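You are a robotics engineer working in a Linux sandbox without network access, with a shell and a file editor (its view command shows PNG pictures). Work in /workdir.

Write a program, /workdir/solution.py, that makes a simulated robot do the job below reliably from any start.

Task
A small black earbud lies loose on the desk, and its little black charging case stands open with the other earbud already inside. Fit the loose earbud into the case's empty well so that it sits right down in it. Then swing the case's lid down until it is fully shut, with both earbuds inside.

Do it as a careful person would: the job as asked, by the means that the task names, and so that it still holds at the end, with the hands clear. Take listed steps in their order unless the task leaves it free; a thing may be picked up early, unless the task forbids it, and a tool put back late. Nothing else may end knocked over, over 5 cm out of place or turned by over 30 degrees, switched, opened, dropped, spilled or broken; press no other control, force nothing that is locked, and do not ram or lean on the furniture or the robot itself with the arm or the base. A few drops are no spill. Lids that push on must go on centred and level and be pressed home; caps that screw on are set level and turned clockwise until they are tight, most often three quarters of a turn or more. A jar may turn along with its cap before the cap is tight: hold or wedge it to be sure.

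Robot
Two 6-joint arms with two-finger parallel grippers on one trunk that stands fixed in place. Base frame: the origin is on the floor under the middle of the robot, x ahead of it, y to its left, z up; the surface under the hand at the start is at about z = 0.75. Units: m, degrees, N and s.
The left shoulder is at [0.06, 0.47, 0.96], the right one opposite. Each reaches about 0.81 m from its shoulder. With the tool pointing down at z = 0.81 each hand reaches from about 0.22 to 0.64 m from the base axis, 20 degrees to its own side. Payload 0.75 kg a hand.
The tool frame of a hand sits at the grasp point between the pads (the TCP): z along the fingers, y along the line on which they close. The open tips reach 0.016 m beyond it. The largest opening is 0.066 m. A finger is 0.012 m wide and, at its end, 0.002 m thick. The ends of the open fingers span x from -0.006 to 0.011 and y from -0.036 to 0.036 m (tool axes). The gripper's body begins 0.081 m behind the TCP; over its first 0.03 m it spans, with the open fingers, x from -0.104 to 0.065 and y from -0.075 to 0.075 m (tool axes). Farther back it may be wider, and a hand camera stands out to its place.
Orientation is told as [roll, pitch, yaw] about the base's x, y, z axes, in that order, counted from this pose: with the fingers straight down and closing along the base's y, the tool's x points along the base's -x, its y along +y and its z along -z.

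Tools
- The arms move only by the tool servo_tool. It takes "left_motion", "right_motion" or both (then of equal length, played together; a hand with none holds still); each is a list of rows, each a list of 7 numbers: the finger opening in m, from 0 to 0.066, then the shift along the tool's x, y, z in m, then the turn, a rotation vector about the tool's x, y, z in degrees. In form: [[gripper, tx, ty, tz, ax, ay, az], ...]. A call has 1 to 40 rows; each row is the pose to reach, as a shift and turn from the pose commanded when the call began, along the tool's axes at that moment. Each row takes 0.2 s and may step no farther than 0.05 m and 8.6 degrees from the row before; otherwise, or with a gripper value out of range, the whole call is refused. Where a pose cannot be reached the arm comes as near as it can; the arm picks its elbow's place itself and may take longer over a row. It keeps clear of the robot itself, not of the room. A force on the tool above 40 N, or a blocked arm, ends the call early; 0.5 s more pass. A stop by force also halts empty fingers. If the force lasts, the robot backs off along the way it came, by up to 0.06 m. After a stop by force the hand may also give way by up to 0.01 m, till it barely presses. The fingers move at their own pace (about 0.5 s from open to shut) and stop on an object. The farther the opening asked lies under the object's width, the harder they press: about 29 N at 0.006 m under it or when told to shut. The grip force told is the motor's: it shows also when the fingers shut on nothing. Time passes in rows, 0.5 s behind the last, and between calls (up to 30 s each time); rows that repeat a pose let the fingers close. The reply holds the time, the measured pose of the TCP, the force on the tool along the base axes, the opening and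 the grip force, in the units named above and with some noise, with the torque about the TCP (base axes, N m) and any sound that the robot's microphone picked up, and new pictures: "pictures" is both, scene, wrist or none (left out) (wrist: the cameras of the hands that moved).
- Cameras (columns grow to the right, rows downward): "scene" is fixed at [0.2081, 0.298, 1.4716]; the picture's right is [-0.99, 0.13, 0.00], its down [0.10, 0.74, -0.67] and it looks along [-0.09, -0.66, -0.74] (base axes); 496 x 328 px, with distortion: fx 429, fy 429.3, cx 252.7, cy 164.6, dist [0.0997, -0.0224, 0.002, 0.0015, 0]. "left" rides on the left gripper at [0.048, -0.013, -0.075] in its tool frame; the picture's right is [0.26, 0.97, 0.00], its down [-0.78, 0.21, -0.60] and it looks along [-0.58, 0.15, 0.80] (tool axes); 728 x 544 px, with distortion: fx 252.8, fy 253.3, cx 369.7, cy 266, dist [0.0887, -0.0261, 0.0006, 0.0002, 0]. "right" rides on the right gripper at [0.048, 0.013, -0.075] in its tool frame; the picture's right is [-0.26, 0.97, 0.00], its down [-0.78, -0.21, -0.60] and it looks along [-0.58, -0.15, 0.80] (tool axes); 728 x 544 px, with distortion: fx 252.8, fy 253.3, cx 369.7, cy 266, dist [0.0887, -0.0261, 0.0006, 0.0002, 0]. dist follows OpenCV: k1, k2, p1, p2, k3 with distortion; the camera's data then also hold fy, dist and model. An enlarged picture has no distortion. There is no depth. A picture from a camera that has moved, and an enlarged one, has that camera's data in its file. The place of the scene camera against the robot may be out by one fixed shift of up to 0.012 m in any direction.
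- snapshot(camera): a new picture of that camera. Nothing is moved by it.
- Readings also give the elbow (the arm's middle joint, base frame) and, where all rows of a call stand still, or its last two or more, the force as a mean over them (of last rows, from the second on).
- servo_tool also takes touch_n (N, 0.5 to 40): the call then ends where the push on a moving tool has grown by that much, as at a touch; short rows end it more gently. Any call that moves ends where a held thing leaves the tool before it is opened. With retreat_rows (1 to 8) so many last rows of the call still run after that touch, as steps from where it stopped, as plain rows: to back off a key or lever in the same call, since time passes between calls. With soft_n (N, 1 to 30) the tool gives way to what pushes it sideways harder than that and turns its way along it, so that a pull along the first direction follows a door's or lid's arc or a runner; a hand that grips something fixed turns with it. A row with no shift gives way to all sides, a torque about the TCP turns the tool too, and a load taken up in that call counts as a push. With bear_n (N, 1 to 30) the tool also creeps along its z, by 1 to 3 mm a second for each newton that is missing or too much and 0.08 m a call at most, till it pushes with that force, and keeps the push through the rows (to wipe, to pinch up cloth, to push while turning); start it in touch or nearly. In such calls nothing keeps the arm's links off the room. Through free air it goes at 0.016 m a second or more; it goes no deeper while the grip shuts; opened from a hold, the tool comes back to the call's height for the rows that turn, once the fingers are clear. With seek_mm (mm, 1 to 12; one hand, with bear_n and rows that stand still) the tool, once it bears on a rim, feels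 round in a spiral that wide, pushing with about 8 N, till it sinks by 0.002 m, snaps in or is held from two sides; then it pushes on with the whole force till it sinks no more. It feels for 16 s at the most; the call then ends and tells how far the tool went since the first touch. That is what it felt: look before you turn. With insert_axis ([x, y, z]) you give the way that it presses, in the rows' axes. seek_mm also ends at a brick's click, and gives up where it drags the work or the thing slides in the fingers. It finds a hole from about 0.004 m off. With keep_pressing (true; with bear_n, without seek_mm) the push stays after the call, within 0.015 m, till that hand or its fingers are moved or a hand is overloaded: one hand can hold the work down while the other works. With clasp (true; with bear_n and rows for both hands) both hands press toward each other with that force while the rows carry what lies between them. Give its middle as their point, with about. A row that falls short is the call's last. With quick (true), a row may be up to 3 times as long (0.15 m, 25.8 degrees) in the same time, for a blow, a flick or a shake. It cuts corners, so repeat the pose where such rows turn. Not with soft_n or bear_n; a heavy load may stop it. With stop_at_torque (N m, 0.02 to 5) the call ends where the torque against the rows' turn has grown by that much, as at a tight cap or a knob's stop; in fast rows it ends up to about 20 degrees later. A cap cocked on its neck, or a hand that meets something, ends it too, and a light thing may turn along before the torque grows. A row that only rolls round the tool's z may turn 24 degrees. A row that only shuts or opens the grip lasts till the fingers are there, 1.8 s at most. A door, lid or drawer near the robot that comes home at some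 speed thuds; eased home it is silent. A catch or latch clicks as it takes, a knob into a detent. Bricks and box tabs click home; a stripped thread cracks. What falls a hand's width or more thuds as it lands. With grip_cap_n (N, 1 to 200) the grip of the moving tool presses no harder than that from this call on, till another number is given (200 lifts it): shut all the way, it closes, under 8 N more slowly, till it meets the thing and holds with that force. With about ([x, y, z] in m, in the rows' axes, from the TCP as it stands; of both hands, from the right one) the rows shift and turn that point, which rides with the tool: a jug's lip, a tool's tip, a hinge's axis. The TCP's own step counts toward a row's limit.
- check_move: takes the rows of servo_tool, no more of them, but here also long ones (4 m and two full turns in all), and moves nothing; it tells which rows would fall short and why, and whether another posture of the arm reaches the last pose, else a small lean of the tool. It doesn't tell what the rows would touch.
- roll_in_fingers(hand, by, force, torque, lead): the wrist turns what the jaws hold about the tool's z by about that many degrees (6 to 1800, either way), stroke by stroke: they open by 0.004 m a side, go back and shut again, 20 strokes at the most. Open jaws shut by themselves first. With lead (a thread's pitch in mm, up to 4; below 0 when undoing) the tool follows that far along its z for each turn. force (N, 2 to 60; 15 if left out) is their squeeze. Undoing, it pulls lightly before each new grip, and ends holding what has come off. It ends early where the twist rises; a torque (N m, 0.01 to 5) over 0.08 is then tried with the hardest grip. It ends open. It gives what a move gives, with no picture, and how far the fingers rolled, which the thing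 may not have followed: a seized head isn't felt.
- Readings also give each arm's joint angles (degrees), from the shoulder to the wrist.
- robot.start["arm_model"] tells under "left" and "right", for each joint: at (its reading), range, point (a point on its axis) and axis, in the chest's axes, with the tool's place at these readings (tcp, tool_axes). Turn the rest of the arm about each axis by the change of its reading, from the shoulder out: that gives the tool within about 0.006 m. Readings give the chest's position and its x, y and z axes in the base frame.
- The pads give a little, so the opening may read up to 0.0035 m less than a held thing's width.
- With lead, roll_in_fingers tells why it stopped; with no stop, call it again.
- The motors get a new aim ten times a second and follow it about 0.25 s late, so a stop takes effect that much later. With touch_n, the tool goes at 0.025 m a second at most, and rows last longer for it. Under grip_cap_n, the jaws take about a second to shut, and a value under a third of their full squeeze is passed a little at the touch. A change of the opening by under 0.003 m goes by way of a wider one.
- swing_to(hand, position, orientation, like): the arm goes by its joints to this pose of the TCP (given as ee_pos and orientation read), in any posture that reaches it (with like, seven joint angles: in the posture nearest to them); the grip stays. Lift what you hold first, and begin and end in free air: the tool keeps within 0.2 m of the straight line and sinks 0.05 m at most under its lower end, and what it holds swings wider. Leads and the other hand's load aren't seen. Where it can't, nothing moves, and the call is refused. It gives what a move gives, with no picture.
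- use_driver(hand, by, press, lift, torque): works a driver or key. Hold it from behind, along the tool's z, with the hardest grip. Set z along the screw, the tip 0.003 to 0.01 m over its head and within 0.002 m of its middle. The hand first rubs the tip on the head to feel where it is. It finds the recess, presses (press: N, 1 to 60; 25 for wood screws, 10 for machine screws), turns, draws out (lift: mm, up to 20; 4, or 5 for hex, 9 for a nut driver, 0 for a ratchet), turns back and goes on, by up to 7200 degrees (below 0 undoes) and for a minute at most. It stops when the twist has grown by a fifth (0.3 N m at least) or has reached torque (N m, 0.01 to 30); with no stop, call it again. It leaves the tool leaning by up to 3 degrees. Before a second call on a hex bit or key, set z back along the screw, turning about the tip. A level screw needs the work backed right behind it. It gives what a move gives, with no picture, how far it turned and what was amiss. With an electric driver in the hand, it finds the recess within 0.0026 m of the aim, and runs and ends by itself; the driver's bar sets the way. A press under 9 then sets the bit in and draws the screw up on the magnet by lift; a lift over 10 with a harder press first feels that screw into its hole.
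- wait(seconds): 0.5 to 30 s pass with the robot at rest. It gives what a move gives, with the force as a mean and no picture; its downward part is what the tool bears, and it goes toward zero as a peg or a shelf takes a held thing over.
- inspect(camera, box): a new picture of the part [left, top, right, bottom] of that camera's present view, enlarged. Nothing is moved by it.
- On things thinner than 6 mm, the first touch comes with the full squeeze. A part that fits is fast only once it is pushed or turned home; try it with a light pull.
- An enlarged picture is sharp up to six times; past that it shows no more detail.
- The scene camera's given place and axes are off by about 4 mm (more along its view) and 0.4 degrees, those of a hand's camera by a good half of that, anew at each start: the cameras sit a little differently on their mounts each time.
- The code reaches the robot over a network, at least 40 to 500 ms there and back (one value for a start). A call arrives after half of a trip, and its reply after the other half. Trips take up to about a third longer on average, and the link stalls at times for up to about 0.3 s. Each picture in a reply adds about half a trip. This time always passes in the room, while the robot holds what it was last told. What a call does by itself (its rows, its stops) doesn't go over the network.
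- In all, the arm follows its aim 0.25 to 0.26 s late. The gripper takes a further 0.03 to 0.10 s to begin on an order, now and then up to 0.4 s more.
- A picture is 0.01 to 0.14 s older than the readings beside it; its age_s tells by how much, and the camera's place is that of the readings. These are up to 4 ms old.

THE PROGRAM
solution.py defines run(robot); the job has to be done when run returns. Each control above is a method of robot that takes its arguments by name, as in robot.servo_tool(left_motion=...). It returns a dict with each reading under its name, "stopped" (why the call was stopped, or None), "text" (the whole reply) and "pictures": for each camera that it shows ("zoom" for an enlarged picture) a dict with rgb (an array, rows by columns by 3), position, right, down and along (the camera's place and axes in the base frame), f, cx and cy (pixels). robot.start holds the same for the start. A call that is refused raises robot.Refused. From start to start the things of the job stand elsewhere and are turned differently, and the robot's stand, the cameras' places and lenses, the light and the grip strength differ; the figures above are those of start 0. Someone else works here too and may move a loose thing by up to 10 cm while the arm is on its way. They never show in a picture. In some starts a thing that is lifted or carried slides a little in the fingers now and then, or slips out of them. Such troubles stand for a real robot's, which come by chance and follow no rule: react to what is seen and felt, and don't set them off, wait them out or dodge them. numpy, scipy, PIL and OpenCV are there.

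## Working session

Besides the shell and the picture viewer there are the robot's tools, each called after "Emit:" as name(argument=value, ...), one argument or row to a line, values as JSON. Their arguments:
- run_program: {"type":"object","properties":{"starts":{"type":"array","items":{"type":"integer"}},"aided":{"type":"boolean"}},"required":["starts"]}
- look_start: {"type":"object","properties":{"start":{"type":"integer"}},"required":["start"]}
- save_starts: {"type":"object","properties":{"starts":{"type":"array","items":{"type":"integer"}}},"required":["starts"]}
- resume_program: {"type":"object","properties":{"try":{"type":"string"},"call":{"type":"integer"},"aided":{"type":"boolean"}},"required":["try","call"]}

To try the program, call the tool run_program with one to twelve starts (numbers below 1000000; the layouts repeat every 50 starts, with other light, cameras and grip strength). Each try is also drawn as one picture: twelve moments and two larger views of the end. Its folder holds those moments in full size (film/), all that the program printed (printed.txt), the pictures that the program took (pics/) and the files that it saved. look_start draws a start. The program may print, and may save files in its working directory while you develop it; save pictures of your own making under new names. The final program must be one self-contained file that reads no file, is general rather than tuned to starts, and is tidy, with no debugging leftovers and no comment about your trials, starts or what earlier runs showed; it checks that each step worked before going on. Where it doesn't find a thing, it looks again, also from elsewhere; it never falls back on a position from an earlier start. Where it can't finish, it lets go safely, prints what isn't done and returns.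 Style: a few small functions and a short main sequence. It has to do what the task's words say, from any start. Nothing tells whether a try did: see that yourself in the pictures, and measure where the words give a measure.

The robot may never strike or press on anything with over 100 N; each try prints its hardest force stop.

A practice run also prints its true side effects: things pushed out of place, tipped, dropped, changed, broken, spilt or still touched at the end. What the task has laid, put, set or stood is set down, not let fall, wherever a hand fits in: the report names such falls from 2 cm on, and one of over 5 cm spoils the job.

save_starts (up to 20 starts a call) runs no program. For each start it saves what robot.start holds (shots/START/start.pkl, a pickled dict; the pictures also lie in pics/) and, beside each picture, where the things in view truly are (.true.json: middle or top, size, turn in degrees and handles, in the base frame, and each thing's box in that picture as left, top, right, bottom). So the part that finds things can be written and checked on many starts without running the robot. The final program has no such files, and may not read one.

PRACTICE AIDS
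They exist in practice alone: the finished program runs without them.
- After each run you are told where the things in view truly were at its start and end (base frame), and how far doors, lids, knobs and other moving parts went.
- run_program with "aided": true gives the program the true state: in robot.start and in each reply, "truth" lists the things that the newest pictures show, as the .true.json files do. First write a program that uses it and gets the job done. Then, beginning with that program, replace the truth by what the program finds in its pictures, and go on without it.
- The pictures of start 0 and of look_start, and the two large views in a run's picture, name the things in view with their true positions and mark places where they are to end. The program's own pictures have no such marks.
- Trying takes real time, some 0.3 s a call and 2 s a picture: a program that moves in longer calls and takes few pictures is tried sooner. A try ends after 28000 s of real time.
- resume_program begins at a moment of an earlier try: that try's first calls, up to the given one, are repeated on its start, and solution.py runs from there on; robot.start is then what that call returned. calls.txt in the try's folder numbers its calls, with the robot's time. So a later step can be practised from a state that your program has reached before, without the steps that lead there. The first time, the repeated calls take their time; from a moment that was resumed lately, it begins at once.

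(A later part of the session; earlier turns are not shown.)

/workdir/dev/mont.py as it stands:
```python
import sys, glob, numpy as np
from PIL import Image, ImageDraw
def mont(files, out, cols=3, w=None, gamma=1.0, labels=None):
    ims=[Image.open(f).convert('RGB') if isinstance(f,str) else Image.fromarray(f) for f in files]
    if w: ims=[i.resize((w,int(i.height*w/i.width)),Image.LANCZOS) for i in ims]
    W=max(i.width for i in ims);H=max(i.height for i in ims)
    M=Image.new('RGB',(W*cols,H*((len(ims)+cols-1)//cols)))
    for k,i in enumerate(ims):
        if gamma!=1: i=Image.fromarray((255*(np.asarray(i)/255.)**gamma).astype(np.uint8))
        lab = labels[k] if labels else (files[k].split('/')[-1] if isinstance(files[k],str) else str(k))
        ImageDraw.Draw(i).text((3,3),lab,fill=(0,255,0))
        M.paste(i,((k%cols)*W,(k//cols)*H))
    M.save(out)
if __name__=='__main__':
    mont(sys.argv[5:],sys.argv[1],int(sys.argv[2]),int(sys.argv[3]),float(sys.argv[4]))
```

```bash
cd /workdir; wc -l src/*.py; cat src/a_shapes.py src/b_sight.py
```

```text
  179 src/a_shapes.py
  168 src/b_sight.py
  213 src/c_hand.py
  277 src/d_steps.py
  837 total
"""Fits the loose earbud into its charging case and shuts the lid.

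Lengths are in mm and angles in degrees; a place is a 4 x 4 pose in the base frame.
The arms' readings are too coarse for the well, so the outlines of the earbud, the case and the
fingertips are fitted to the hand camera's pictures and every approach is corrected by sight.
"""
from collections import namedtuple
from contextlib import suppress

import cv2
import numpy as np
from numpy.linalg import inv, norm
from scipy.spatial import ConvexHull
from scipy.spatial.transform import Rotation

DESK_Z = 750.0
GAP = 4.0            # between the earbud and each open finger
OPEN = 26.0          # about the opening that the earbud needs
SQUEEZE = 9.7        # the opening asked for a firm grip on it
GRIP_HEIGHT = 6.0    # of the fingertips over the earbud's underside
LEAN = 6.0           # of the hand, to keep its camera off the robot's stand
ATTEMPTS = 7


class Failed(Exception):
    """A step did not work."""


# ---------------------------------------------------------------- places

def shift(x=0.0, y=0.0, z=0.0):
    place = np.eye(4)
    place[:3, 3] = x, y, z
    return place


def turn(x=0.0, y=0.0, z=0.0):
    place = np.eye(4)
    place[:3, :3] = cv2.Rodrigues(np.radians([x, y, z]))[0]
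    return place


def carry(place, points):
    return np.asarray(points, float) @ place[:3, :3].T + place[:3, 3]


def rotvec(place):
    return Rotation.from_matrix(place[:3, :3]).as_rotvec(degrees=True)


def yaw(place):
    return np.degrees(np.arctan2(place[1, 0] - place[0, 1], place[0, 0] + place[1, 1]))


def tilt(place):
    return np.degrees(np.arccos(np.clip(place[2, 2], -1, 1)))


def moved_to(place, position):
    return shift(*(position - place[:3, 3])) @ place


def turned(place, by):
    """The place turned about its own origin, by a turn in the base's axes."""
    return moved_to(by @ place, place[:3, 3])


def upright(place):
    """The place of a thing that stands on the desk, without its seeming tilt."""
    return shift(*carry(place, [0, 0, 10])) @ turn(z=yaw(place)) @ shift(z=-10)


def between(a, b, share):
    return moved_to(turn(*share * rotvec(b @ inv(a))) @ a, (1 - share) * a[:3, 3] + share * b[:3, 3])


def distance(a, b):
    return norm(a[:3, 3] - b[:3, 3])


def angle(a, b):
    return norm(rotvec(b @ inv(a)))


DOWN = turn(y=180)


# ---------------------------------------------------------------- shapes
# A shape is a list of parts, the later in front of the earlier. A solid part shows the hull of its
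# points, another is a flat polygon. Tone is 1 if it is lighter than what is round it, -1 if darker
# and 0 if either; a part without weight only hides.

Part = namedtuple("Part", "points solid tone weight", defaults=[1.0])


def flat(xy, z):
    xy = np.reshape(xy, (-1, 2))
    return np.c_[xy, np.full(len(xy), z)]


def mirrored(quarter):
    q = np.reshape(quarter, (-1, 2))
    return np.vstack([q, q[::-1] * [-1, 1], -q, q[::-1] * [1, -1]])


def circle(x, y, z, radius):
    t = np.radians(np.arange(0, 360, 30))
    return flat(np.c_[x + radius * np.cos(t), y + radius * np.sin(t)], z)


def rounded(half_x, half_y, radius, z):
    t = np.linspace(0, np.pi / 2, 6)
    return flat(mirrored(np.c_[half_x + radius * (np.cos(t) - 1), half_y + radius * (np.sin(t) - 1)]), z)


def letter_l(left, foot, right, bar, stem, top, z):
    return flat([left, foot, right, foot, right, bar, stem, bar, stem, top, left, top], z)


def placed(place, shape):
    return [part._replace(points=carry(place, part.points)) for part in shape]


def solids(place, shape):
    return [carry(place, part.points) for part in shape if part.solid]


def clearance(mine, theirs):
    """The least gap between two lists of solids; it errs on the small side."""
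    def gap(points, solid):
        faces = ConvexHull(solid).equations
        return (points @ faces[:, :3].T + faces[:, 3]).min(0).max()
    return min(max(gap(a, b), gap(b, a)) for a in mine for b in theirs)


# The earbud: origin under its middle, y toward the ear tip.
BUD_RING = mirrored([7.84, 3.23, 7.09, 5.99, 4.94, 8.14, 1.97, 8.91])
BUD_BODY = np.vstack([flat(BUD_RING * k, z) for k, z in [(0.83, 0), (1, 3.6), (1, 8.6), (0.93, 11.1), (0.7, 12.2)]])
BUD_BOX = flat(mirrored([8, 9]), 0)
BUD_TIP = np.vstack([circle(0, 4, z, r) for r, z in [(3.5, 12.25), (4.5, 14.25), (3.5, 18.25)]])
BUD_MARK = letter_l(-3.75, -5.23, 4.14, -3.55, -1.54, 5.3, 12.25)
FAR_BUD = [Part(BUD_BODY, True, -1), Part(BUD_MARK, False, 1, 2.0), Part(BUD_TIP, True, 0)]
# From near by the glossy body's edge is unsure.
BUD = [Part(BUD_BODY, True, -1, 0.15), Part(BUD_MARK, False, 1, 2.0), Part(BUD_TIP, True, 0, 1.5)]

# The case: origin under its middle, y toward the hinge; the other earbud is a part of it.
WELL = shift(-15, 0, 4)
WELL_DEPTH = 7.5
HINGE = shift(0, 17.4, 19)
LID_OPEN = 105.0
TUB = [Part(np.vstack([rounded(31.87, 17.02, 11.76, 18.64), rounded(31.6, 16.57, 11.8, 7.65),
                       rounded(28.6, 13.8, 9.2, 0.5)]), True, -1),
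       Part(rounded(30.28, 15.08, 10.45, 19.29), False, -1),
       Part(letter_l(-4.02, -1.76, -1.38, -1.14, -3.24, 1.79, 11.55), False, 1, 2.0),
       Part(flat([11.11, -4.47, 13.02, -4.47, 13.02, -1.04, 15.18, -1.04, 17.26, -4.47, 19.41, -4.47,
                  17.23, -1.04, 19.2, 3, 17.2, 5.4, 11.11, 5.4], 16.3), False, 1, 0.7),
       Part(BUD_TIP + [15, 0, 4], True, 0, 0.0)]
LID = [Part(np.vstack([rounded(31.85, 17, 11.8, 19.2), rounded(31.6, 16.57, 11.8, 27.5),
                       rounded(30.2, 15.5, 11.4, 29.4)]), True, -1, 0.5)]


def lid_at(swing):
    return HINGE @ turn(x=-swing) @ inv(HINGE)


CASE = TUB + placed(lid_at(LID_OPEN), LID)
SHUT_CASE = [Part(np.vstack([TUB[0].points, LID[0].points]), True, -1)]

TIPS = shift(2.4, 0, 16)   # about where the fingertips are in the tool's frame


def fingers(opening):
    """Both fingers, with the origin between their tips and the tool's axes."""
    tip = np.vstack([flat([5, -0.17, -5, -0.17, 5, 1.5, -5, 1.5], 0),
                     flat([11, 3.5, -15.2, 2.7, 10.9, 15.15, -15, 15], -30)])
    root = np.vstack([flat([12, 3.5, -16.7, 2.7, 12, 15.15, -16.5, 15], -27),
                      flat([25, 7, -30, 8, 28, 45, -30, 45], -70)])
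    return [Part((points + [0, opening / 2, 0]) * [1, side, 1], True, -1, weight)
            for points, weight in [(tip, 1.0), (root, 0.0)] for side in (-1, 1)]


# ---------------------------------------------------------------- sight

def camera_of(picture):
    axes = np.stack([picture["right"], picture["down"], picture["along"]], 1)
    return shift(*np.multiply(picture["position"], 1000)) @ turn(*rotvec(axes))


class View:
    """A picture with its camera, and the solids that hide parts of it."""

    def __init__(self, picture, camera, hidden=()):
        self.picture, self.camera, self.hidden = picture, camera, list(hidden)
        self.image = cv2.GaussianBlur(picture["rgb"].astype(np.float32), (0, 0), 1.0)
        self.size = np.array(self.image.shape[1::-1])
        self.fields = {}

    def project(self, points):
        d = (points - self.camera[:3, 3]) @ self.camera[:3, :3]
        return self.picture["f"] * d[..., :2] / np.maximum(d[..., 2:], 5) + [self.picture["cx"], self.picture["cy"]]

    def on_level(self, pixel, z):
        ray = self.camera[:3, :3] @ np.r_[(pixel - [self.picture["cx"], self.picture["cy"]]) / self.picture["f"], 1]
        return self.camera[:3, 3] + ray * (z - self.camera[2, 3]) / ray[2]

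    def pixels_per_mm(self, point):
        return self.picture["f"] / max(5.0, (point - self.camera[:3, 3]) @ self.camera[:3, 2])

    def cover(self):
        mask = np.zeros(self.size[::-1], np.uint8)
        for points in self.hidden:
            cv2.fillConvexPoly(mask, cv2.convexHull(self.project(points).round().astype(np.int32)), 1)
        return mask

    def field(self, scale):
        """The directions in which the picture gets lighter, on a shrunken copy."""
        if scale not in self.fields:
            red = cv2.GaussianBlur(self.image[..., 0], (0, 0), 0.8 / scale)
            red = np.log(cv2.resize(red, None, fx=scale, fy=scale, interpolation=cv2.INTER_AREA) + 20)
            slope = np.dstack(np.gradient(red)[::-1])
            slope /= norm(slope, axis=2, keepdims=True) + 0.025
            slope[cv2.dilate(cv2.resize(self.cover(), red.shape[::-1]), np.ones((5, 5))) > 0] = 0
            self.fields[scale] = slope.astype(np.float32)
        return self.fields[scale]


def outline(view, shape, place, step, cover=None):
    """Points on the shape's visible edges, with their outward directions in the picture, tones and weights."""
    cover = np.zeros(view.size[::-1], np.uint8) if cover is None else cover.copy()
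    found = []
    for part in shape[::-1]:
        pixels = view.project(carry(place, part.points)).astype(np.float32)
        i = cv2.convexHull(pixels, returnPoints=False)[:, 0] if part.solid else np.arange(len(pixels))
        i = i if cv2.contourArea(pixels[i], True) > 0 else i[::-1]
        j = np.roll(i, -1)
        sides = pixels[j] - pixels[i]
        lengths = norm(sides, axis=1) + 1e-6
        ends = np.cumsum(lengths)
        along = np.arange(step / 2, ends[-1] if part.weight else 0, step)
        k = np.searchsorted(ends, along)
        t = (1 - (ends[k] - along) / lengths[k])[:, None]
        at, normals = pixels[i[k]] + t * sides[k], sides[k, ::-1] * [1, -1] / lengths[k, None]
        seen = np.all((at > 4) & (at < view.size - 5), axis=1)
        for aside in (-3, 0, 3):
            u, v = np.clip(at + aside * normals, 0, view.size - 1).astype(int).T
            seen &= cover[v, u] == 0
        points = part.points[i[k]] * (1 - t) + part.points[j[k]] * t
        found.append(np.c_[points, normals, np.tile([part.tone, part.weight], (len(k), 1))][seen])
        cv2.fillPoly(cover, [pixels[i].round().astype(np.int32)], 1)
    found = np.vstack(found)
    return found[:, :3], found[:, 3:5], found[:, 5], found[:, 6]


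def slide(view, shape, place, radius):
    """Slides the outline up to radius over the picture; gives the best agreement and its place."""
    middle = carry(place, shape[0].points.mean(0))
    grain = 0.3 + np.ptp(shape[0].points) / 160
    zoom = view.pixels_per_mm(middle)
    scale = min(1.0, 1.2 ** np.round(np.log(1 / (grain * zoom)) / np.log(1.2)))
    points, normals, tones, weights = outline(view, shape, place, 1.5 / scale)
    if np.count_nonzero(tones) < 20:
        return 0.0, place
    cells = ((view.project(carry(place, points)) + 0.5) * scale).astype(int)
    corner, room = cells.min(0), int(radius * zoom * scale) + 1
    size = cells.max(0) - corner + 1
    stencil = np.zeros((*size[::-1], 2), np.float32)
    np.add.at(stencil, tuple((cells - corner).T[::-1]), -normals * (tones * weights)[:, None])
    window = cv2.warpAffine(view.field(scale), np.c_[np.eye(2), room - corner], tuple(size + 2 * room))
    _, best, _, at = cv2.minMaxLoc(cv2.matchTemplate(window, stencil, cv2.TM_CCORR))
    found = view.on_level(view.project(middle) + (np.array(at) - room) / scale, middle[2])
    return best / np.sum(np.abs(tones) * weights), shift(*(found - middle)) @ place


def nearest_edges(view, pixels, normals, tones, reach):
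    """How far along its normal each pixel's edge lies, and how clear it is (0 to 1)."""
    steps = np.arange(-reach - 2, reach + 2.01, 0.5)
    lines = (pixels[:, None] + steps[None, :, None] * normals[:, None]).astype(np.float32)
    colours = cv2.remap(view.image, lines, None, cv2.INTER_LINEAR, borderMode=cv2.BORDER_REPLICATE)
    fall = (colours[:, :-4] - colours[:, 4:]) / (colours.mean((1, 2), keepdims=True) + 25)
    fall = np.where(tones[:, None] == 0, np.abs(fall).max(2), fall[..., 0] * tones[:, None])
    steps, rows = steps[2:-2], np.arange(len(pixels))
    k = np.argmax(fall * np.exp(-0.5 * (steps / reach) ** 2), axis=1).clip(1, len(steps) - 2)
    for _ in range(3):
        k = (k + np.sign(fall[rows, k + 1] - fall[rows, k - 1]).astype(int)
             * (np.maximum(fall[rows, k + 1], fall[rows, k - 1]) > fall[rows, k])).clip(1, len(steps) - 2)
    before, peak, after = fall[rows, k - 1], fall[rows, k], fall[rows, k + 1]
    finer = np.clip(0.5 * (before - after) / np.minimum(before - 2 * peak + after, -1e-6), -1, 1)
    return steps[k] + 0.5 * finer, np.clip(peak / 0.1, 0, 1) ** 2


def fit(view, shape, guess, reach, doubt):
    """Draws the outline onto the picture's edges; gives the share that agrees and the place.

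    doubt tells how far the guess may be off, along and about the shape's own axes.
    """
    middle = shift(*shape[0].points.mean(0))
    cover, change = view.cover(), np.zeros(6)
    zoom = view.pixels_per_mm((guess @ middle)[:3, 3])

    def place(x):
        return guess @ middle @ shift(*x[:3]) @ turn(*x[3:]) @ inv(middle)

    for span in np.r_[np.geomspace(max(reach * zoom, 3), 3, 8), 3, 3]:
        points, normals, tones, weights = outline(view, shape, place(change), 4, cover)
        if len(points) < 20:
            return 0.0, guess
        pixels = view.project(carry(place(change), points))
        miss, clear = nearest_edges(view, pixels, normals, tones, span)
        slopes = np.array([np.sum((view.project(carry(place(change + 0.01 * e), points)) - pixels) * normals, 1)
                           for e in np.eye(6)]).T / 0.01
        step, hold = np.zeros(6), np.diag((2.0 / np.array(doubt)) ** 2)
        for _ in range(6):
            trust = weights * clear / (1 + ((miss - slopes @ step) / (span / 3)) ** 2)
            step = np.linalg.solve(slopes.T @ (trust[:, None] * slopes) + hold, slopes.T @ (trust * miss) - hold @ change)
        change += step
    return np.average(clear * (np.abs(miss) < np.clip(0.4 * zoom, 1.5, 2.2)), weights=weights), place(change)


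def best_of(finds):
    return max(finds, key=lambda found: found[0])


def locate(view, shape, guess, radius, twists=(-10, -5, 0, 5, 10), doubt=(20, 20, 20, 5, 5, 20)):
    """The share of the outline that agrees and the place of a shape that lies within radius of the guess."""
    found = []
    for nearer in (0, -0.04, 0.04):
        start = shift(*nearer * (view.camera - guess)[:3, 3]) @ guess
        _, start = best_of(slide(view, shape, start @ turn(z=twist), radius) for twist in twists)
        for reach in (1.0, 2.5):
            _, place = fit(view, shape, start, reach, doubt)
            found.append(fit(view, shape, place, 1.0, doubt))
        if best_of(found)[0] > 0.8:
            break
    return best_of(found)


def search(view, shape):
    """The three likeliest places of a shape that stands anywhere on the desk in the picture."""
    spots = [view.on_level(np.array([u, v]), DESK_Z) for u in np.linspace(0, view.size[0], 9)[1::2]
             for v in np.linspace(0, view.size[1], 7)[1::2]]
    tries = [slide(view, shape, shift(*spot) @ turn(z=twist), 100 / view.pixels_per_mm(spot))
             for spot in spots for twist in range(0, 360, 15)]
    best = []
    for score, place in sorted(tries, key=lambda found: -found[0])[:40]:
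        if all(distance(place, other) > 10 or angle(place, other) > 35 for _, other in best):
            best.append((score, place))
    return best[:3]
```

```bash
cd /workdir; cat src/c_hand.py src/d_steps.py
```

```text
# ---------------------------------------------------------------- hands

JOINTS = [0, 1, 3, 4, 5, 6]   # of the seven that are read, one is fixed
ELBOW = 2


class Arm:
    """The six joints of an arm, from the robot's model of it."""

    def __init__(self, start, side):
        model, chest = start["arm_model"][side], np.multiply(start["chest position"], 1000)
        self.at, self.axes, points = (np.array(model[key])[JOINTS] for key in ("at", "axis", "point"))
        self.points = points * 1000 + chest
        self.tool = shift(*np.multiply(model["tcp"], 1000) + chest) @ turn(*rotvec(np.transpose(model["tool_axes"])))
        self.friction = np.array([0.14, 0.42, 0.4, 0.12, 0.18, 0.12])   # as the angles by which the joints trail

    def forward(self, joints):
        """The tool's place, and how it shifts and turns with each joint."""
        link, points, axes = np.eye(4), [], []
        for point, axis, by in zip(self.points, self.axes, joints - self.at):
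            points.append(carry(link, point))
            axes.append(link[:3, :3] @ axis)
            link = link @ shift(*point) @ turn(*axis * by) @ shift(*-point)
        tool = link @ self.tool
        return tool, np.c_[np.radians(np.cross(axes, tool[:3, 3] - points)), axes].T

    def solve(self, tool, near):
        """The joint angles that put the tool in this place, with the elbow bent the usual way."""
        joints = near.copy()
        joints[ELBOW] = max(joints[ELBOW], 25)
        for _ in range(30):
            now, slopes = self.forward(joints)
            step = np.linalg.solve(slopes, np.r_[tool[:3, 3] - now[:3, 3], rotvec(tool @ inv(now))])
            joints = joints + step / max(1, np.abs(step).max() / 20)
            if np.abs(step).max() < 0.05:
                return (joints + 180) % 360 - 180
        raise Failed("a place is out of the arm's reach")

    def lag(self, joints, heading=0.0):
        """How far the joints trail their aims: by their sag and, heading up (1) or down (-1), by their friction."""
        load = np.eye(6)[1] * norm((self.forward(joints)[0][:3, 3] - self.points[1])[:2]) / 1000
        return -2.05 * load + heading * (self.friction + 1.45 * load)


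class Hand:
    """An arm with its gripper and camera. Its place lies between the fingertips and has the tool's axes."""

    def __init__(self, robot, side):
        self.robot, self.side, self.arm = robot, side, Arm(robot.start, side)
        self.clicks = 0
        self.note(robot.start)
        self.lens = robot.start["pictures"][side]
        self.mount = inv(self.tool) @ camera_of(self.lens)
        self.aim, self.asked = self.joints + self.arm.lag(self.joints), 66.0
        self.tips, self.tips_share = TIPS, 0.0
        self.skew, self.squared = np.eye(4), False   # turns the tool as read into the tool as it is
        self.held = self.origin = None               # the gripped earbud's place in the hand, and where it stood

    def call(self, control, **arguments):
        try:
            return getattr(self.robot, control)(**arguments)
        except self.robot.Refused as refusal:
            raise Failed(f"a call was refused: {refusal}") from refusal

    def note(self, reply):
        roll, pitch, heading = reply[self.side + "_orientation"]
        self.tool = (shift(*np.multiply(reply[self.side + "_ee_pos"], 1000))
                     @ turn(z=heading) @ turn(y=pitch) @ turn(x=roll) @ DOWN)
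        self.joints = np.array(reply[self.side + "_joint angles"])[JOINTS]
        with suppress(Failed):   # the tool's place is the finer reading, unless the arm is stretched out
            self.joints = self.arm.solve(self.tool, self.joints)
        self.opening = 1000 * reply[self.side + "_opening"]
        self.clicks += "click" in str(reply.get("heard"))

    @property
    def place(self):
        return turned(self.tool, self.skew) @ self.tips

    @property
    def camera(self):
        return turned(self.tool, self.skew) @ self.mount

    @property
    def holds(self):
        return self.held is not None and self.opening > self.asked + 2

    def joints_at(self, place, near):
        return self.arm.solve(turned(place @ inv(self.tips), inv(self.skew)), near)

    def path(self, goal):
        """Joint angles along the straight line to the goal, turning the way that the wrist's range allows."""
        start, way = self.place, [self.joints]
        change = self.joints_at(goal, self.joints) - self.joints
        spin = change[0] * self.arm.axes[0, 2] + change[5] * self.arm.axes[5, 2]
        count = int(max(distance(start, goal) / 25, abs(spin) / 7, angle(start, goal) / 7)) + 1
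        for share in np.linspace(0, 1, count + 1)[1:]:
            place = between(start, turned(goal, turn(z=-spin)), share)
            way.append(self.joints_at(turned(place, turn(z=share * spin)), way[-1]))
        return way

    def rows(self, aims):
        """The rows that lead from the first of these tool places through the others."""
        rows, spin = [], np.zeros(3)
        for step in inv(aims[0]) @ aims[1:]:
            short = rotvec(step)
            spin = min(short, short * (1 - 360 / (norm(short) + 1e-12)), key=lambda way: norm(way - spin))
            rows.append(np.r_[self.asked / 1000, step[:3, 3] / 1000, spin].tolist())
        return {self.side + "_motion": rows}

    def reaches(self, goal):
        """Whether the joints get there, well inside their ranges."""
        try:
            joints = self.joints_at(goal, self.joints)
        except Failed:
            return False
        return joints[ELBOW] > 38 and abs(joints[5]) < 160

    def keeps_clear(self, goal):
        """Whether the hand keeps clear of the robot itself on its way down to the goal, with some room to spare."""
        try:
            way = self.path(shift(-6, 0, 60) @ goal)[:0:-6][::-1] + self.path(shift(-6, 0, -3) @ goal)[-1:]
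        except Failed:
            return False
        aims = [self.arm.forward(joints)[0] for joints in [self.aim] + way]
        return "every row is in reach" in self.call("check_move", **self.rows(aims))["text"]

    def drive(self, aims):
        """Leads the joints' aim through these angles."""
        places = [self.arm.forward(joints)[0] for joints in [self.aim] + aims]
        steps, self.aim = places[:1], aims[-1]
        for a, b in zip(places, places[1:]):
            count = int(max(distance(a, b) / 45, angle(a, b) / 8.4)) + 1
            steps += [between(a, b, (k + 1) / count) for k in range(count)]
        for k in range(0, len(steps) - 1, 20):
            reply = self.call("servo_tool", **self.rows(steps[k:k + 21]))
            self.note(reply)
            if reply["stopped"]:
                self.aim = self.joints + self.arm.lag(self.joints)
                raise Failed(f"a move was stopped: {reply['stopped']}")

    def move(self, goal, touching=False):
        """Goes straight to the goal with each joint led by its lag, and ends with the joints at ease."""
        way, aims = self.path(goal), []
        for a, b in zip(way, way[1:]):
            heading = np.clip((b - a) / 0.08, -1, 1)
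            lead = self.arm.lag(b, heading)
            aims += [b + lead] if aims else [a + lead, b + lead]
        rest = self.arm.lag(b)
        self.drive(aims[:-1] + [b + left * (a - b) + lead for left in (0.4, 0.1, 0.01, 0)]
                   + [b + rest + left * (lead - rest) for left in (0.3, 0.05, 0)])
        if not touching:
            self.aim = self.joints + rest + np.clip((b - self.joints) / 2, -0.25, 0.25)
            self.arm.friction = np.maximum(self.arm.friction + 0.2 * heading * np.clip(b - self.joints, -0.4, 0.4), 0)

    def set_opening(self, opening):
        if opening != self.asked:
            self.asked = min(opening, 66.0)
            self.drive([self.aim] * 2)

    def view(self, box):
        """An enlarged picture of this part of the camera's view."""
        picture = self.call("inspect", camera=self.side, box=[int(side) for side in box])["pictures"]["zoom"]
        self.tool = camera_of(picture) @ inv(self.mount)
        self.joints = self.arm.solve(self.tool, self.joints)
        return View(picture, self.camera, solids(self.place, fingers(self.opening)))

    def view_of(self, shape, place, margin):
        """An enlarged picture of a shape, with a margin round it."""
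        whole = View(self.lens, self.camera)
        pixels = whole.project(np.vstack(solids(place, shape)))
        half = np.ptp(pixels, axis=0) / 2 + margin * whole.pixels_per_mm(place[:3, 3]) + 4
        half = np.array([4, 3]) * np.clip(max(half / [4, 3]), 15.2, 80)
        middle = np.clip((pixels.min(0) + pixels.max(0)) / 2, half, whole.size - half)
        return self.view([*middle - half, *middle + half])

    def look(self, shape, guess, radius, hidden=()):
        """The place of a shape that should lie within radius of the guess."""
        for wider in (1, 2):
            view = self.view_of(shape, guess, wider * radius)
            view.hidden += hidden
            share, place = locate(view, shape, guess, wider * radius)
            if share > 0.6:
                return place
        raise Failed("a thing is not to be seen where it should be")

    def measure_tips(self):
        """Finds the wide open fingertips in the camera's picture, and keeps the clearest find."""
        if self.tips_share < 0.8:
            view, tool = self.view([245, 150, 495, 338]), turned(self.tool, self.skew)
            view.hidden = []
            share, place = locate(view, fingers(self.opening), tool @ TIPS, 6, [0], (9, 9, 9, 0.01, 0.01, 0.01))
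            self.tips_share, self.tips = best_of([(self.tips_share, self.tips), (share, inv(tool) @ place)])

    def correct(self, by, place):
        """Turns the readings, and with them the place of a thing seen from here that stands on the desk."""
        self.skew = by @ self.skew
        return upright(shift(*self.tool[:3, 3]) @ by @ shift(*-self.tool[:3, 3]) @ place)

    def level(self, place):
        """Corrects the readings by the seeming tilt of a thing that stands on the desk; gives its place."""
        return self.correct(turn(*0.7 * np.degrees(np.cross(place[:3, 2], [0, 0, 1]))), place)

    def square(self, shape, place):
        """Corrects the readings' heading by how a thing seems to shift as the hand goes by; gives its place."""
        start = self.tool
        self.move(shift(y=np.copysign(60, place[1, 3] - start[1, 3])) @ self.place)
        self.measure_tips()
        again = self.look(shape, place, 20)
        went = complex(*(self.tool - start)[:2, 3])
        seemed = went - complex(*(again - place)[:2, 3])
        return self.correct(turn(z=np.angle(went / seemed, deg=True)), again)


# ---------------------------------------------------------------- finding

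PARKS = {"left": shift(300, 250, DESK_Z + 220) @ DOWN, "right": shift(300, -330, DESK_Z + 220) @ DOWN}


def lookout(x, y, roll=0):
    return shift(x, y, DESK_Z + 150) @ turn(x=roll) @ turn(y=15) @ DOWN


def find(hand, from_afar, shape, lookouts):
    """Looks for a thing on the desk from one place after another."""
    for spot in lookouts:
        hand.move(lookout(*spot))
        hand.set_opening(66)
        hand.measure_tips()
        view = hand.view([182, 30, 546, 303])
        share, place = best_of(locate(view, from_afar, guess, 3) for _, guess in search(view, from_afar[:len(TUB)]))
        if share > 0.55:
            share, place = locate(hand.view_of(shape, place, 5), shape, place, 3)
        if share > 0.7 and hand.tips_share > 0.5:
            place = hand.level(place)
            if not hand.squared:
                place, hand.squared = hand.square(shape, place), True
            return place
    raise Failed(f"the {'open case' if shape is CASE else 'earbud'} is not to be found")


def find_case(hand):
    return find(hand, CASE, CASE, [(270, -190), (270, -80), (270, -290), (240, -140), (320, -140)])


def find_earbud(hand, case):
    """The places of the case and the loose earbud; if they are close, as seen together."""
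    bud = find(hand, FAR_BUD, BUD, [(270, -30), (270, -170), (270, 40, 20), (320, -90), (240, -100), (300, -250)])
    if distance(bud, case) < 100:
        hand.move(lookout(*(bud + case)[:2, 3] / 2))
        case = hand.level(hand.look(CASE, case, 15))
        bud = upright(hand.look(BUD, bud, 15))
    return case, bud


def over(case, x, y, z):
    return case @ shift(x, y, z) @ turn(z=90) @ turn(y=LEAN) @ DOWN


def look_into(hand, case):
    """The case's place, and that of the earbud in the well's axes, or None if it is not there."""
    hand.move(over(case, -15, 20, 60))
    case = hand.level(hand.look(CASE, case, 12))
    share, bud = locate(hand.view_of(BUD, case @ WELL, 8), BUD, case @ WELL, 6)
    return case, inv(case @ WELL) @ bud if share > 0.65 else None


# ---------------------------------------------------------------- gripping

def grip_of(twist, lean):
    """A place of the fingertips in the earbud's axes."""
    return shift(z=GRIP_HEIGHT) @ turn(z=twist) @ turn(y=lean) @ DOWN


WELL_GRIP = grip_of(90, LEAN)   # the one grip for which the case has room


def width(grip):
    return np.ptp(carry(inv(grip), BUD_BOX)[:, 1])


def room(hand, grip, bud, case):
    """The gap between the case and the fingers on their way down, or the camera's line of sight."""
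    swept = [np.vstack([points, points + [0, 0, 60]]) for points in solids(bud @ grip, fingers(width(grip) + 2 * GAP))]
    sight = np.vstack([carry(bud, BUD_MARK), (bud @ grip @ inv(hand.tips) @ hand.mount)[:3, 3]])
    return clearance(swept + [sight], solids(case, CASE))


def can_grip(hand, grip, bud):
    return hand.reaches(bud @ grip) and hand.reaches(shift(z=60) @ bud @ grip)


def merit(hand, twist, lean, bud, case):
    """Rates a grip by its room, by how plain it is and by how easily the arm holds it."""
    place = bud @ grip_of(twist, lean)
    elbow, wrist_x = hand.joints_at(place, hand.joints)[ELBOW], carry(place, [0, 0, -100])[0]
    return (min(room(hand, grip_of(twist, lean), bud, case), 8) + min(elbow, 60) / 10 + min(wrist_x, 245) / 8
            - abs(lean - LEAN) / 10 - (twist % 90 > 0) - 2 * (twist % 45 > 0))


def other_grip(hand, bud, case):
    """The grip with which the hand gets at the earbud best, or None."""
    hand.set_opening(OPEN)
    choices = [(twist, lean) for twist in range(0, 360, 15) for lean in (0, 12, -12, 24, -24)
               if can_grip(hand, grip_of(twist, lean), bud)]
    for twist, lean in sorted(choices, key=lambda choice: -merit(hand, *choice, bud, case)):
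        grip = grip_of(twist, lean)
        if room(hand, grip, bud, case) > 0 and hand.keeps_clear(bud @ grip):
            return grip


def approach(hand, bud, grip, height, within, radius):
    """Brings the fingertips to this height over their grip by sight; gives the earbud's place."""
    for tries in range(8):
        hand.move(shift(z=height) @ bud @ grip)
        bud = hand.level(hand.look(BUD, bud, radius))
        off = (hand.place - shift(z=height) @ bud @ grip)[:3, 3]
        if norm(off) < within + 0.15 * tries:
            return bud
        if height == 0 and off[2] > 4:
            raise Failed("a finger has come down on something")
    raise Failed("the hand does not come to rest over the earbud")


def pick(hand, bud, grip):
    """Grips the earbud and lifts it a little."""
    hand.set_opening(width(grip) + 2 * GAP)
    for height, within, radius in ((60, 15, 18), (15, 1.8, 6), (0, 1.4, 4)):
        bud = approach(hand, bud, grip, height, within, radius)
    hand.set_opening(SQUEEZE)
    hand.held, hand.origin = inv(hand.place) @ bud, bud
    hand.move(shift(z=12) @ hand.place)
    look_in_hand(hand)


def look_in_hand(hand):
    """Measures how the earbud sits in the fingers."""
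    if not hand.holds:
        raise Failed("the fingers hold nothing")
    place = hand.look(BUD, hand.place @ hand.held, 4)
    hand.held = inv(hand.place) @ place


def carry_to(hand, case, goal):
    """Carries the earbud low and round the lid, to a place on the side of the empty well."""
    x, y, z = (inv(case) @ hand.place @ hand.held)[:3, 3]
    stops = [] if x < -60 else [(x, y), (x, -20), (-60, -20)] if x > 0 and 0 < y < 55 else [(x, y), (-60, y)]
    for stop in stops:
        hand.move(moved_to(hand.place @ hand.held, carry(case, [*stop, 26])) @ inv(hand.held))
    hand.move(moved_to(hand.place @ hand.held, goal[:3, 3]) @ inv(hand.held))
    hand.move(goal @ inv(hand.held))
    look_in_hand(hand)


def stand(hand, spot):
    """Stands the held earbud on the desk and lets go."""
    hand.move(shift(z=10) @ spot @ inv(hand.held))
    hand.move(shift(z=-2.5) @ spot @ inv(hand.held), touching=True)
    let_go(hand, 2 * GAP, 60)


def set_down(hand, right, case):
    """Stands the earbud on a free spot of the desk, so that the right hand can take it for the well."""
    spots = [shift(case[0, 3] + 20, case[1, 3] + aside, hand.origin[2, 3]) @ turn(z=yaw(case) + twist)
             for twist in (0, 40, -40, 80, -80, 130, -130, 180) for aside in (100, 140, 180, 220)]
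    for spot in spots:
        if can_grip(right, WELL_GRIP, spot) and hand.reaches(spot @ inv(hand.held)) and hand.keeps_clear(spot @ inv(hand.held)):
            carry_to(hand, case, shift(z=16) @ spot)
            return stand(hand, spot)
    raise Failed("there is no spot to set the earbud down")


def let_go(hand, wider, rise):
    hand.set_opening(hand.opening + wider)
    hand.held = None
    hand.move(shift(z=rise) @ hand.place)


def withdraw(hand):
    """Puts back what the hand holds and parks the hand."""
    with suppress(Failed):
        hand.drive([hand.aim] * 2)
        if hand.holds:
            bud = hand.place @ hand.held
            hand.move(shift(z=hand.origin[2, 3] + 26 - bud[2, 3]) @ hand.place)
            hand.move(moved_to(bud, carry(hand.origin, [0, 0, 26])) @ inv(hand.held))
            stand(hand, moved_to(upright(bud), hand.origin[:3, 3]))
    with suppress(Failed):
        if hand.holds:
            let_go(hand, GAP, 60)
        hand.held = None
        if hand.place[2, 3] < DESK_Z + 100:
            hand.move(shift(z=60) @ hand.place)
        hand.move(PARKS[hand.side])


# ---------------------------------------------------------------- the job

def look_at_case(hand, case, radius):
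    return hand.level(hand.look(CASE, case, radius, solids(hand.place @ hand.held, BUD)))


def lower_into_well(hand, case):
    """Lowers the held earbud into the well by sight and lets go; gives the case's place."""
    carry_to(hand, case, case @ shift(-62, 14, 26))
    case = look_at_case(hand, case, 12)
    hand.move(case @ shift(-50, 0, 26) @ inv(hand.held))
    height = 22
    for tries in range(16):
        lowest = WELL_DEPTH - inv(hand.held)[2, 3]   # the fingertips stay above the well
        hand.move(case @ WELL @ shift(z=max(height, lowest)) @ inv(hand.held), touching=height == 0)
        case = look_at_case(hand, case, 5)
        look_in_hand(hand)
        off = inv(case @ WELL) @ hand.place @ hand.held
        if height == 0 and off[2, 3] < 4.5:
            let_go(hand, 3.5, 30)
            return case
        centred = norm(off[:2, 3]) < (2 if height == 22 else 1) + 0.06 * tries
        height = {22: 12, 12: 0, 0: 12}[height] if centred or height == 0 else height
    raise Failed("the earbud does not go into the well")


def move_earbud(right, left, case):
    """Takes the loose earbud to its well or, if the right hand cannot grip it for that, to a better spot."""
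    case, bud = find_earbud(right, case)
    right.set_opening(OPEN)
    if can_grip(right, WELL_GRIP, bud) and room(right, WELL_GRIP, bud, case) > 4 and right.keeps_clear(bud @ WELL_GRIP):
        pick(right, bud, WELL_GRIP)
        return lower_into_well(right, case)
    hand, grip = right, other_grip(right, bud, case)
    if grip is None:
        withdraw(right)
        bud = find(left, FAR_BUD, BUD, [(270, bud[1, 3] + 30), (300, bud[1, 3] + 60), (250, bud[1, 3])])
        hand, grip = left, other_grip(left, bud, case)
    if grip is None:
        raise Failed("no hand gets at the earbud")
    pick(hand, bud, grip)
    set_down(hand, right, case)
    if hand is left:
        withdraw(left)
    return case


def seat_earbud(right, left):
    """Moves the earbud until it is seen to sit right down in its well; gives the case's place."""
    case = find_case(right)
    for _ in range(5):
        case, off = look_into(right, case)
        if off is None:
            case = move_earbud(right, left, case)
        elif tilt(off) < 6 and abs(off[2, 3]) < 1.8:
            return case
    raise Failed("the earbud does not sit right down in its well")


def shut_lid(hand, case):
    """Pushes the lid over from behind with the fingertips and presses it home, till its catch clicks."""
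    hand.set_opening(12)
    clicks = hand.clicks
    for deeper in (0, 1.5, 3):
        hand.move(over(case, 0, 50, 62))
        hand.move(over(case, 0, 48, 42))
        for swing in (100, 88, 72, 54, 36, 18, -4):
            _, y, z = carry(lid_at(swing), [0, -10, 29.4 - deeper])
            hand.move(over(case, 0, y + 5, z), touching=swing < 20)
        hand.move(shift(z=35) @ hand.place)
        if hand.clicks > clicks:
            hand.move(over(case, 0, 10, 70))
            hand.look(SHUT_CASE, case, 10)
            return
    raise Failed("the lid's catch does not click")


def run(robot):
    right, left = Hand(robot, "right"), Hand(robot, "left")
    undone = "the earbud is not in its well and the lid is not shut"
    for _ in range(ATTEMPTS):
        try:
            withdraw(left)
            case = seat_earbud(right, left)
            undone = "the lid is not shut"
            shut_lid(right, case)
            return
        except Failed as trouble:
            print("Trouble:", trouble)
        finally:
            withdraw(right)
    withdraw(left)
    print("Not done:", undone)
```

```bash
cd /workdir; ls runs | tail -12; cat dev/show.py; cat dev/hooks.py; cat dev/lg.sh; W=170 dev/lg.sh runs/027_start122 2>/dev/null | head -5
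```

```text
024_start130
026_start168
026_start169
026_start178
027_start122
027_start130
027_start131
027_start133
027_start134
027_start135
027_start137
027_start170
"""usage: show.py rundir cols width v0 v1 ...  -> /tmp/m.png"""
import sys,pickle,glob; sys.path.insert(0,'/workdir/dev')
exec(open('/workdir/src/a_shapes.py').read()+open('/workdir/src/b_sight.py').read())
from mont import mont
np.set_printoptions(precision=2,suppress=True,linewidth=200)
def load(run): return pickle.load(open(sorted(glob.glob(f'/workdir/runs/{run}/views.pkl'))[-1],'rb'))
def view_of(r):
    pic=dict(r['pic'],rgb=np.ascontiguousarray(cv2.imdecode(r['jpg'],1)[...,::-1])); return View(pic,r['camera'],r['hidden']),[Part(*p) for p in r['shape']]
def draw(v,shape,place,img=None,col=(0,255,0)):
    if img is None: img=np.ascontiguousarray((255*(v.picture['rgb']/255.)**0.65).astype(np.uint8))
    pts=outline(v,shape,place,5,v.cover())[0]
    for p in v.project(carry(place,pts)): cv2.circle(img,tuple(np.round(p*8).astype(int)),9,col,-1,cv2.LINE_AA,3)
    return img
def P(place): return '[%.1f %.1f %.1f | %.1f %.1f %.1f]' % (*place[:3, 3], *rotvec(place))
if __name__=='__main__':
    V=load(sys.argv[1]); ims=[];labs=[]
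    for k in sys.argv[4:]:
        img=None
        for kk,col in zip(k.split('+'),[(0,255,0),(255,0,255),(0,200,255)]):
            r=V[int(kk)]; v,shape=view_of(r); img=draw(v,shape,r['res'][1],img,col)
        ims.append(img); labs.append('v%s #%d %.2f'%(k,r['n'],r['res'][0]))
    mont(ims,'/tmp/m.png',int(sys.argv[2]),int(sys.argv[3]),1.0,labs)


# ================= dev hooks
import pickle as _pk, time as _time
np.set_printoptions(precision=2, suppress=True, linewidth=200)
_out = open('log.txt', 'w'); _views = []; _moves = []; _state = {}
def log(*a):
    print('%6.1f' % _state.get('t', 0), '#%d' % _state.get('n', 0), *a, file=_out); _out.flush()
def P(place): return '[%.1f %.1f %.1f | %.1f %.1f %.1f]' % (*place[:3, 3], *rotvec(place))
def H(place): return '[%.1f %.1f %.1f | yaw %.1f tilt %.1f]' % (*place[:3, 3], yaw(place @ DOWN), tilt(place @ DOWN))
class _Robot:
    def __init__(s, r): s._r = r; s.start = r.start; s.Refused = r.Refused
    def __getattr__(s, name):
        f = getattr(s._r, name)
        def g(**kw):
            r = f(**kw); _state['n'] = _state.get('n', 0) + 1
            if 't' in r: _state['t'] = r['t']; _state['reply'] = r
            if r.get('stopped'): log('STOPPED', r['stopped'], '|', r['text'][:600].replace('\n', ' / '))
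            if name == 'check_move': log('check', len(list(kw.values())[0]), 'rows', r['text'][:420].replace('\n', ' / '))
            for line in r.get('text', '').split('\n'):
                if any(w in line.lower() for w in ('sound', 'click', 'thud', 'heard', 'slip', 'slid')) and not line.startswith('truth'): log('SOUND', line[:200], '|', repr(r.get('heard')))
            if r.get('truth') and r.get('pictures'):
                T = {t['name']: t for t in r['truth']}; _state['truth'] = T
                e, c, l = T.get('left earbud'), T.get('earbud case'), T.get('earbud case lid')
                log('   truth', e and (e.get('centre'), e.get('yaw'), e.get('tilt')), c and (c.get('centre'), c.get('yaw'), c.get('tilt')), l and l.get('now'))
            return r
        return g
_move = Hand.move
def _mv(s, goal, *a, **k):
    d = distance(s.place, goal); way = s.path(goal); _move(s, goal, *a, **k)
    _moves.append(dict(side=s.side, start=way[0], a=way[-2], b=way[-1], got=s.joints.copy(), touching=bool(k.get('touching')), t=_state.get('t'), J=s.arm.forward(s.joints)[1],
                       friction=s.arm.friction.copy()))
    log('move', s.side[0], H(goal), 'd %.1f' % d, 'err', s.place[:3, 3] - goal[:3, 3], rotvec(s.place @ inv(goal)), 'F', _state['reply'][s.side + '_wrist_force'])
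Hand.move = _mv
_so = Hand.set_opening
def _s(s, o, *a, **k):
    _so(s, o, *a, **k); log('opening', o, '->', s.opening, _state['reply'][s.side + '_gripper_force'], H(s.place))
Hand.set_opening = _s
def _rec(kind, view, shape, guess, res):
    key = id(view.picture)
    ok, enc = cv2.imencode('.jpg', view.picture['rgb'][..., ::-1], [cv2.IMWRITE_JPEG_QUALITY, 97])
    _views.append(dict(kind=kind, n=_state.get('n', 0), pic={k: v for k, v in view.picture.items() if k != 'rgb'}, jpg=enc, camera=view.camera.copy(), hidden=list(view.hidden),
                       shape=[tuple(p) for p in shape], guess=guess, res=res, truth={k: v for k, v in _state.get('truth', {}).items() if 'earbud' in k}))
_locate = locate
def locate(view, shape, guess, *a, **k):
    res = _locate(view, shape, guess, *a, **k); _rec('locate', view, shape, guess, res)
    log('locate v%d' % (len(_views) - 1), len(shape), 'share %.2f' % res[0], P(res[1]), 'vs guess', P(inv(guess) @ res[1]))
    return res
_search = search
def search(view, shape, *a, **k):
    t = _time.process_time(); res = _search(view, shape, *a, **k); _rec('search', view, shape, None, res[0])
    log('search v%d' % (len(_views) - 1), len(shape), '%.1fs' % (_time.process_time() - t), *['%.2f %s' % (s, P(p)) for s, p in res[:4]])
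    return res
_print = print
def print(*a, **k):
    _print(*a, **k)
    if 'file' not in k: log('FAILED', *a)
_look_into = look_into
def look_into(hand, case):
    c, off = _look_into(hand, case); log('in well', 'None' if off is None else '1 ' + P(off)); return c, off
_lih = look_in_hand
def look_in_hand(hand):
    _lih(hand); log('held', P(hand.held))
    if _state.get('case') is not None: log('off', P(inv(_state.pop('case') @ WELL) @ hand.place @ hand.held))
_lac = look_at_case
def look_at_case(hand, case, radius):
    c = _lac(hand, case, radius); _state['case'] = c if radius < 10 else None; return c
_og = other_grip
def other_grip(hand, bud, case):
    g = _og(hand, bud, case); log('other grip', hand.side, g is not None and (H(bud @ g), 'room %.1f' % room(hand, g, bud, case))); return g
_run = run
def run(robot):
    try: _run(_Robot(robot))
    except Exception:
        import traceback; log(traceback.format_exc()); raise
    finally: _pk.dump(_views, open('views.pkl', 'wb')); _pk.dump(_moves, open('moves.pkl', 'wb'))
#!/bin/bash
# usage: lg.sh run [pattern]   compact log
f=$(ls -d /workdir/runs/$1/ | tail -1)log.txt
cut -c8-${W:-200} $f | sed 's/#[0-9]*    truth/truth/; s/ F \[.*//' | awk '/^truth/{if($0==p)next;p=$0}{print}' | grep -E "${2:-.}"
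```

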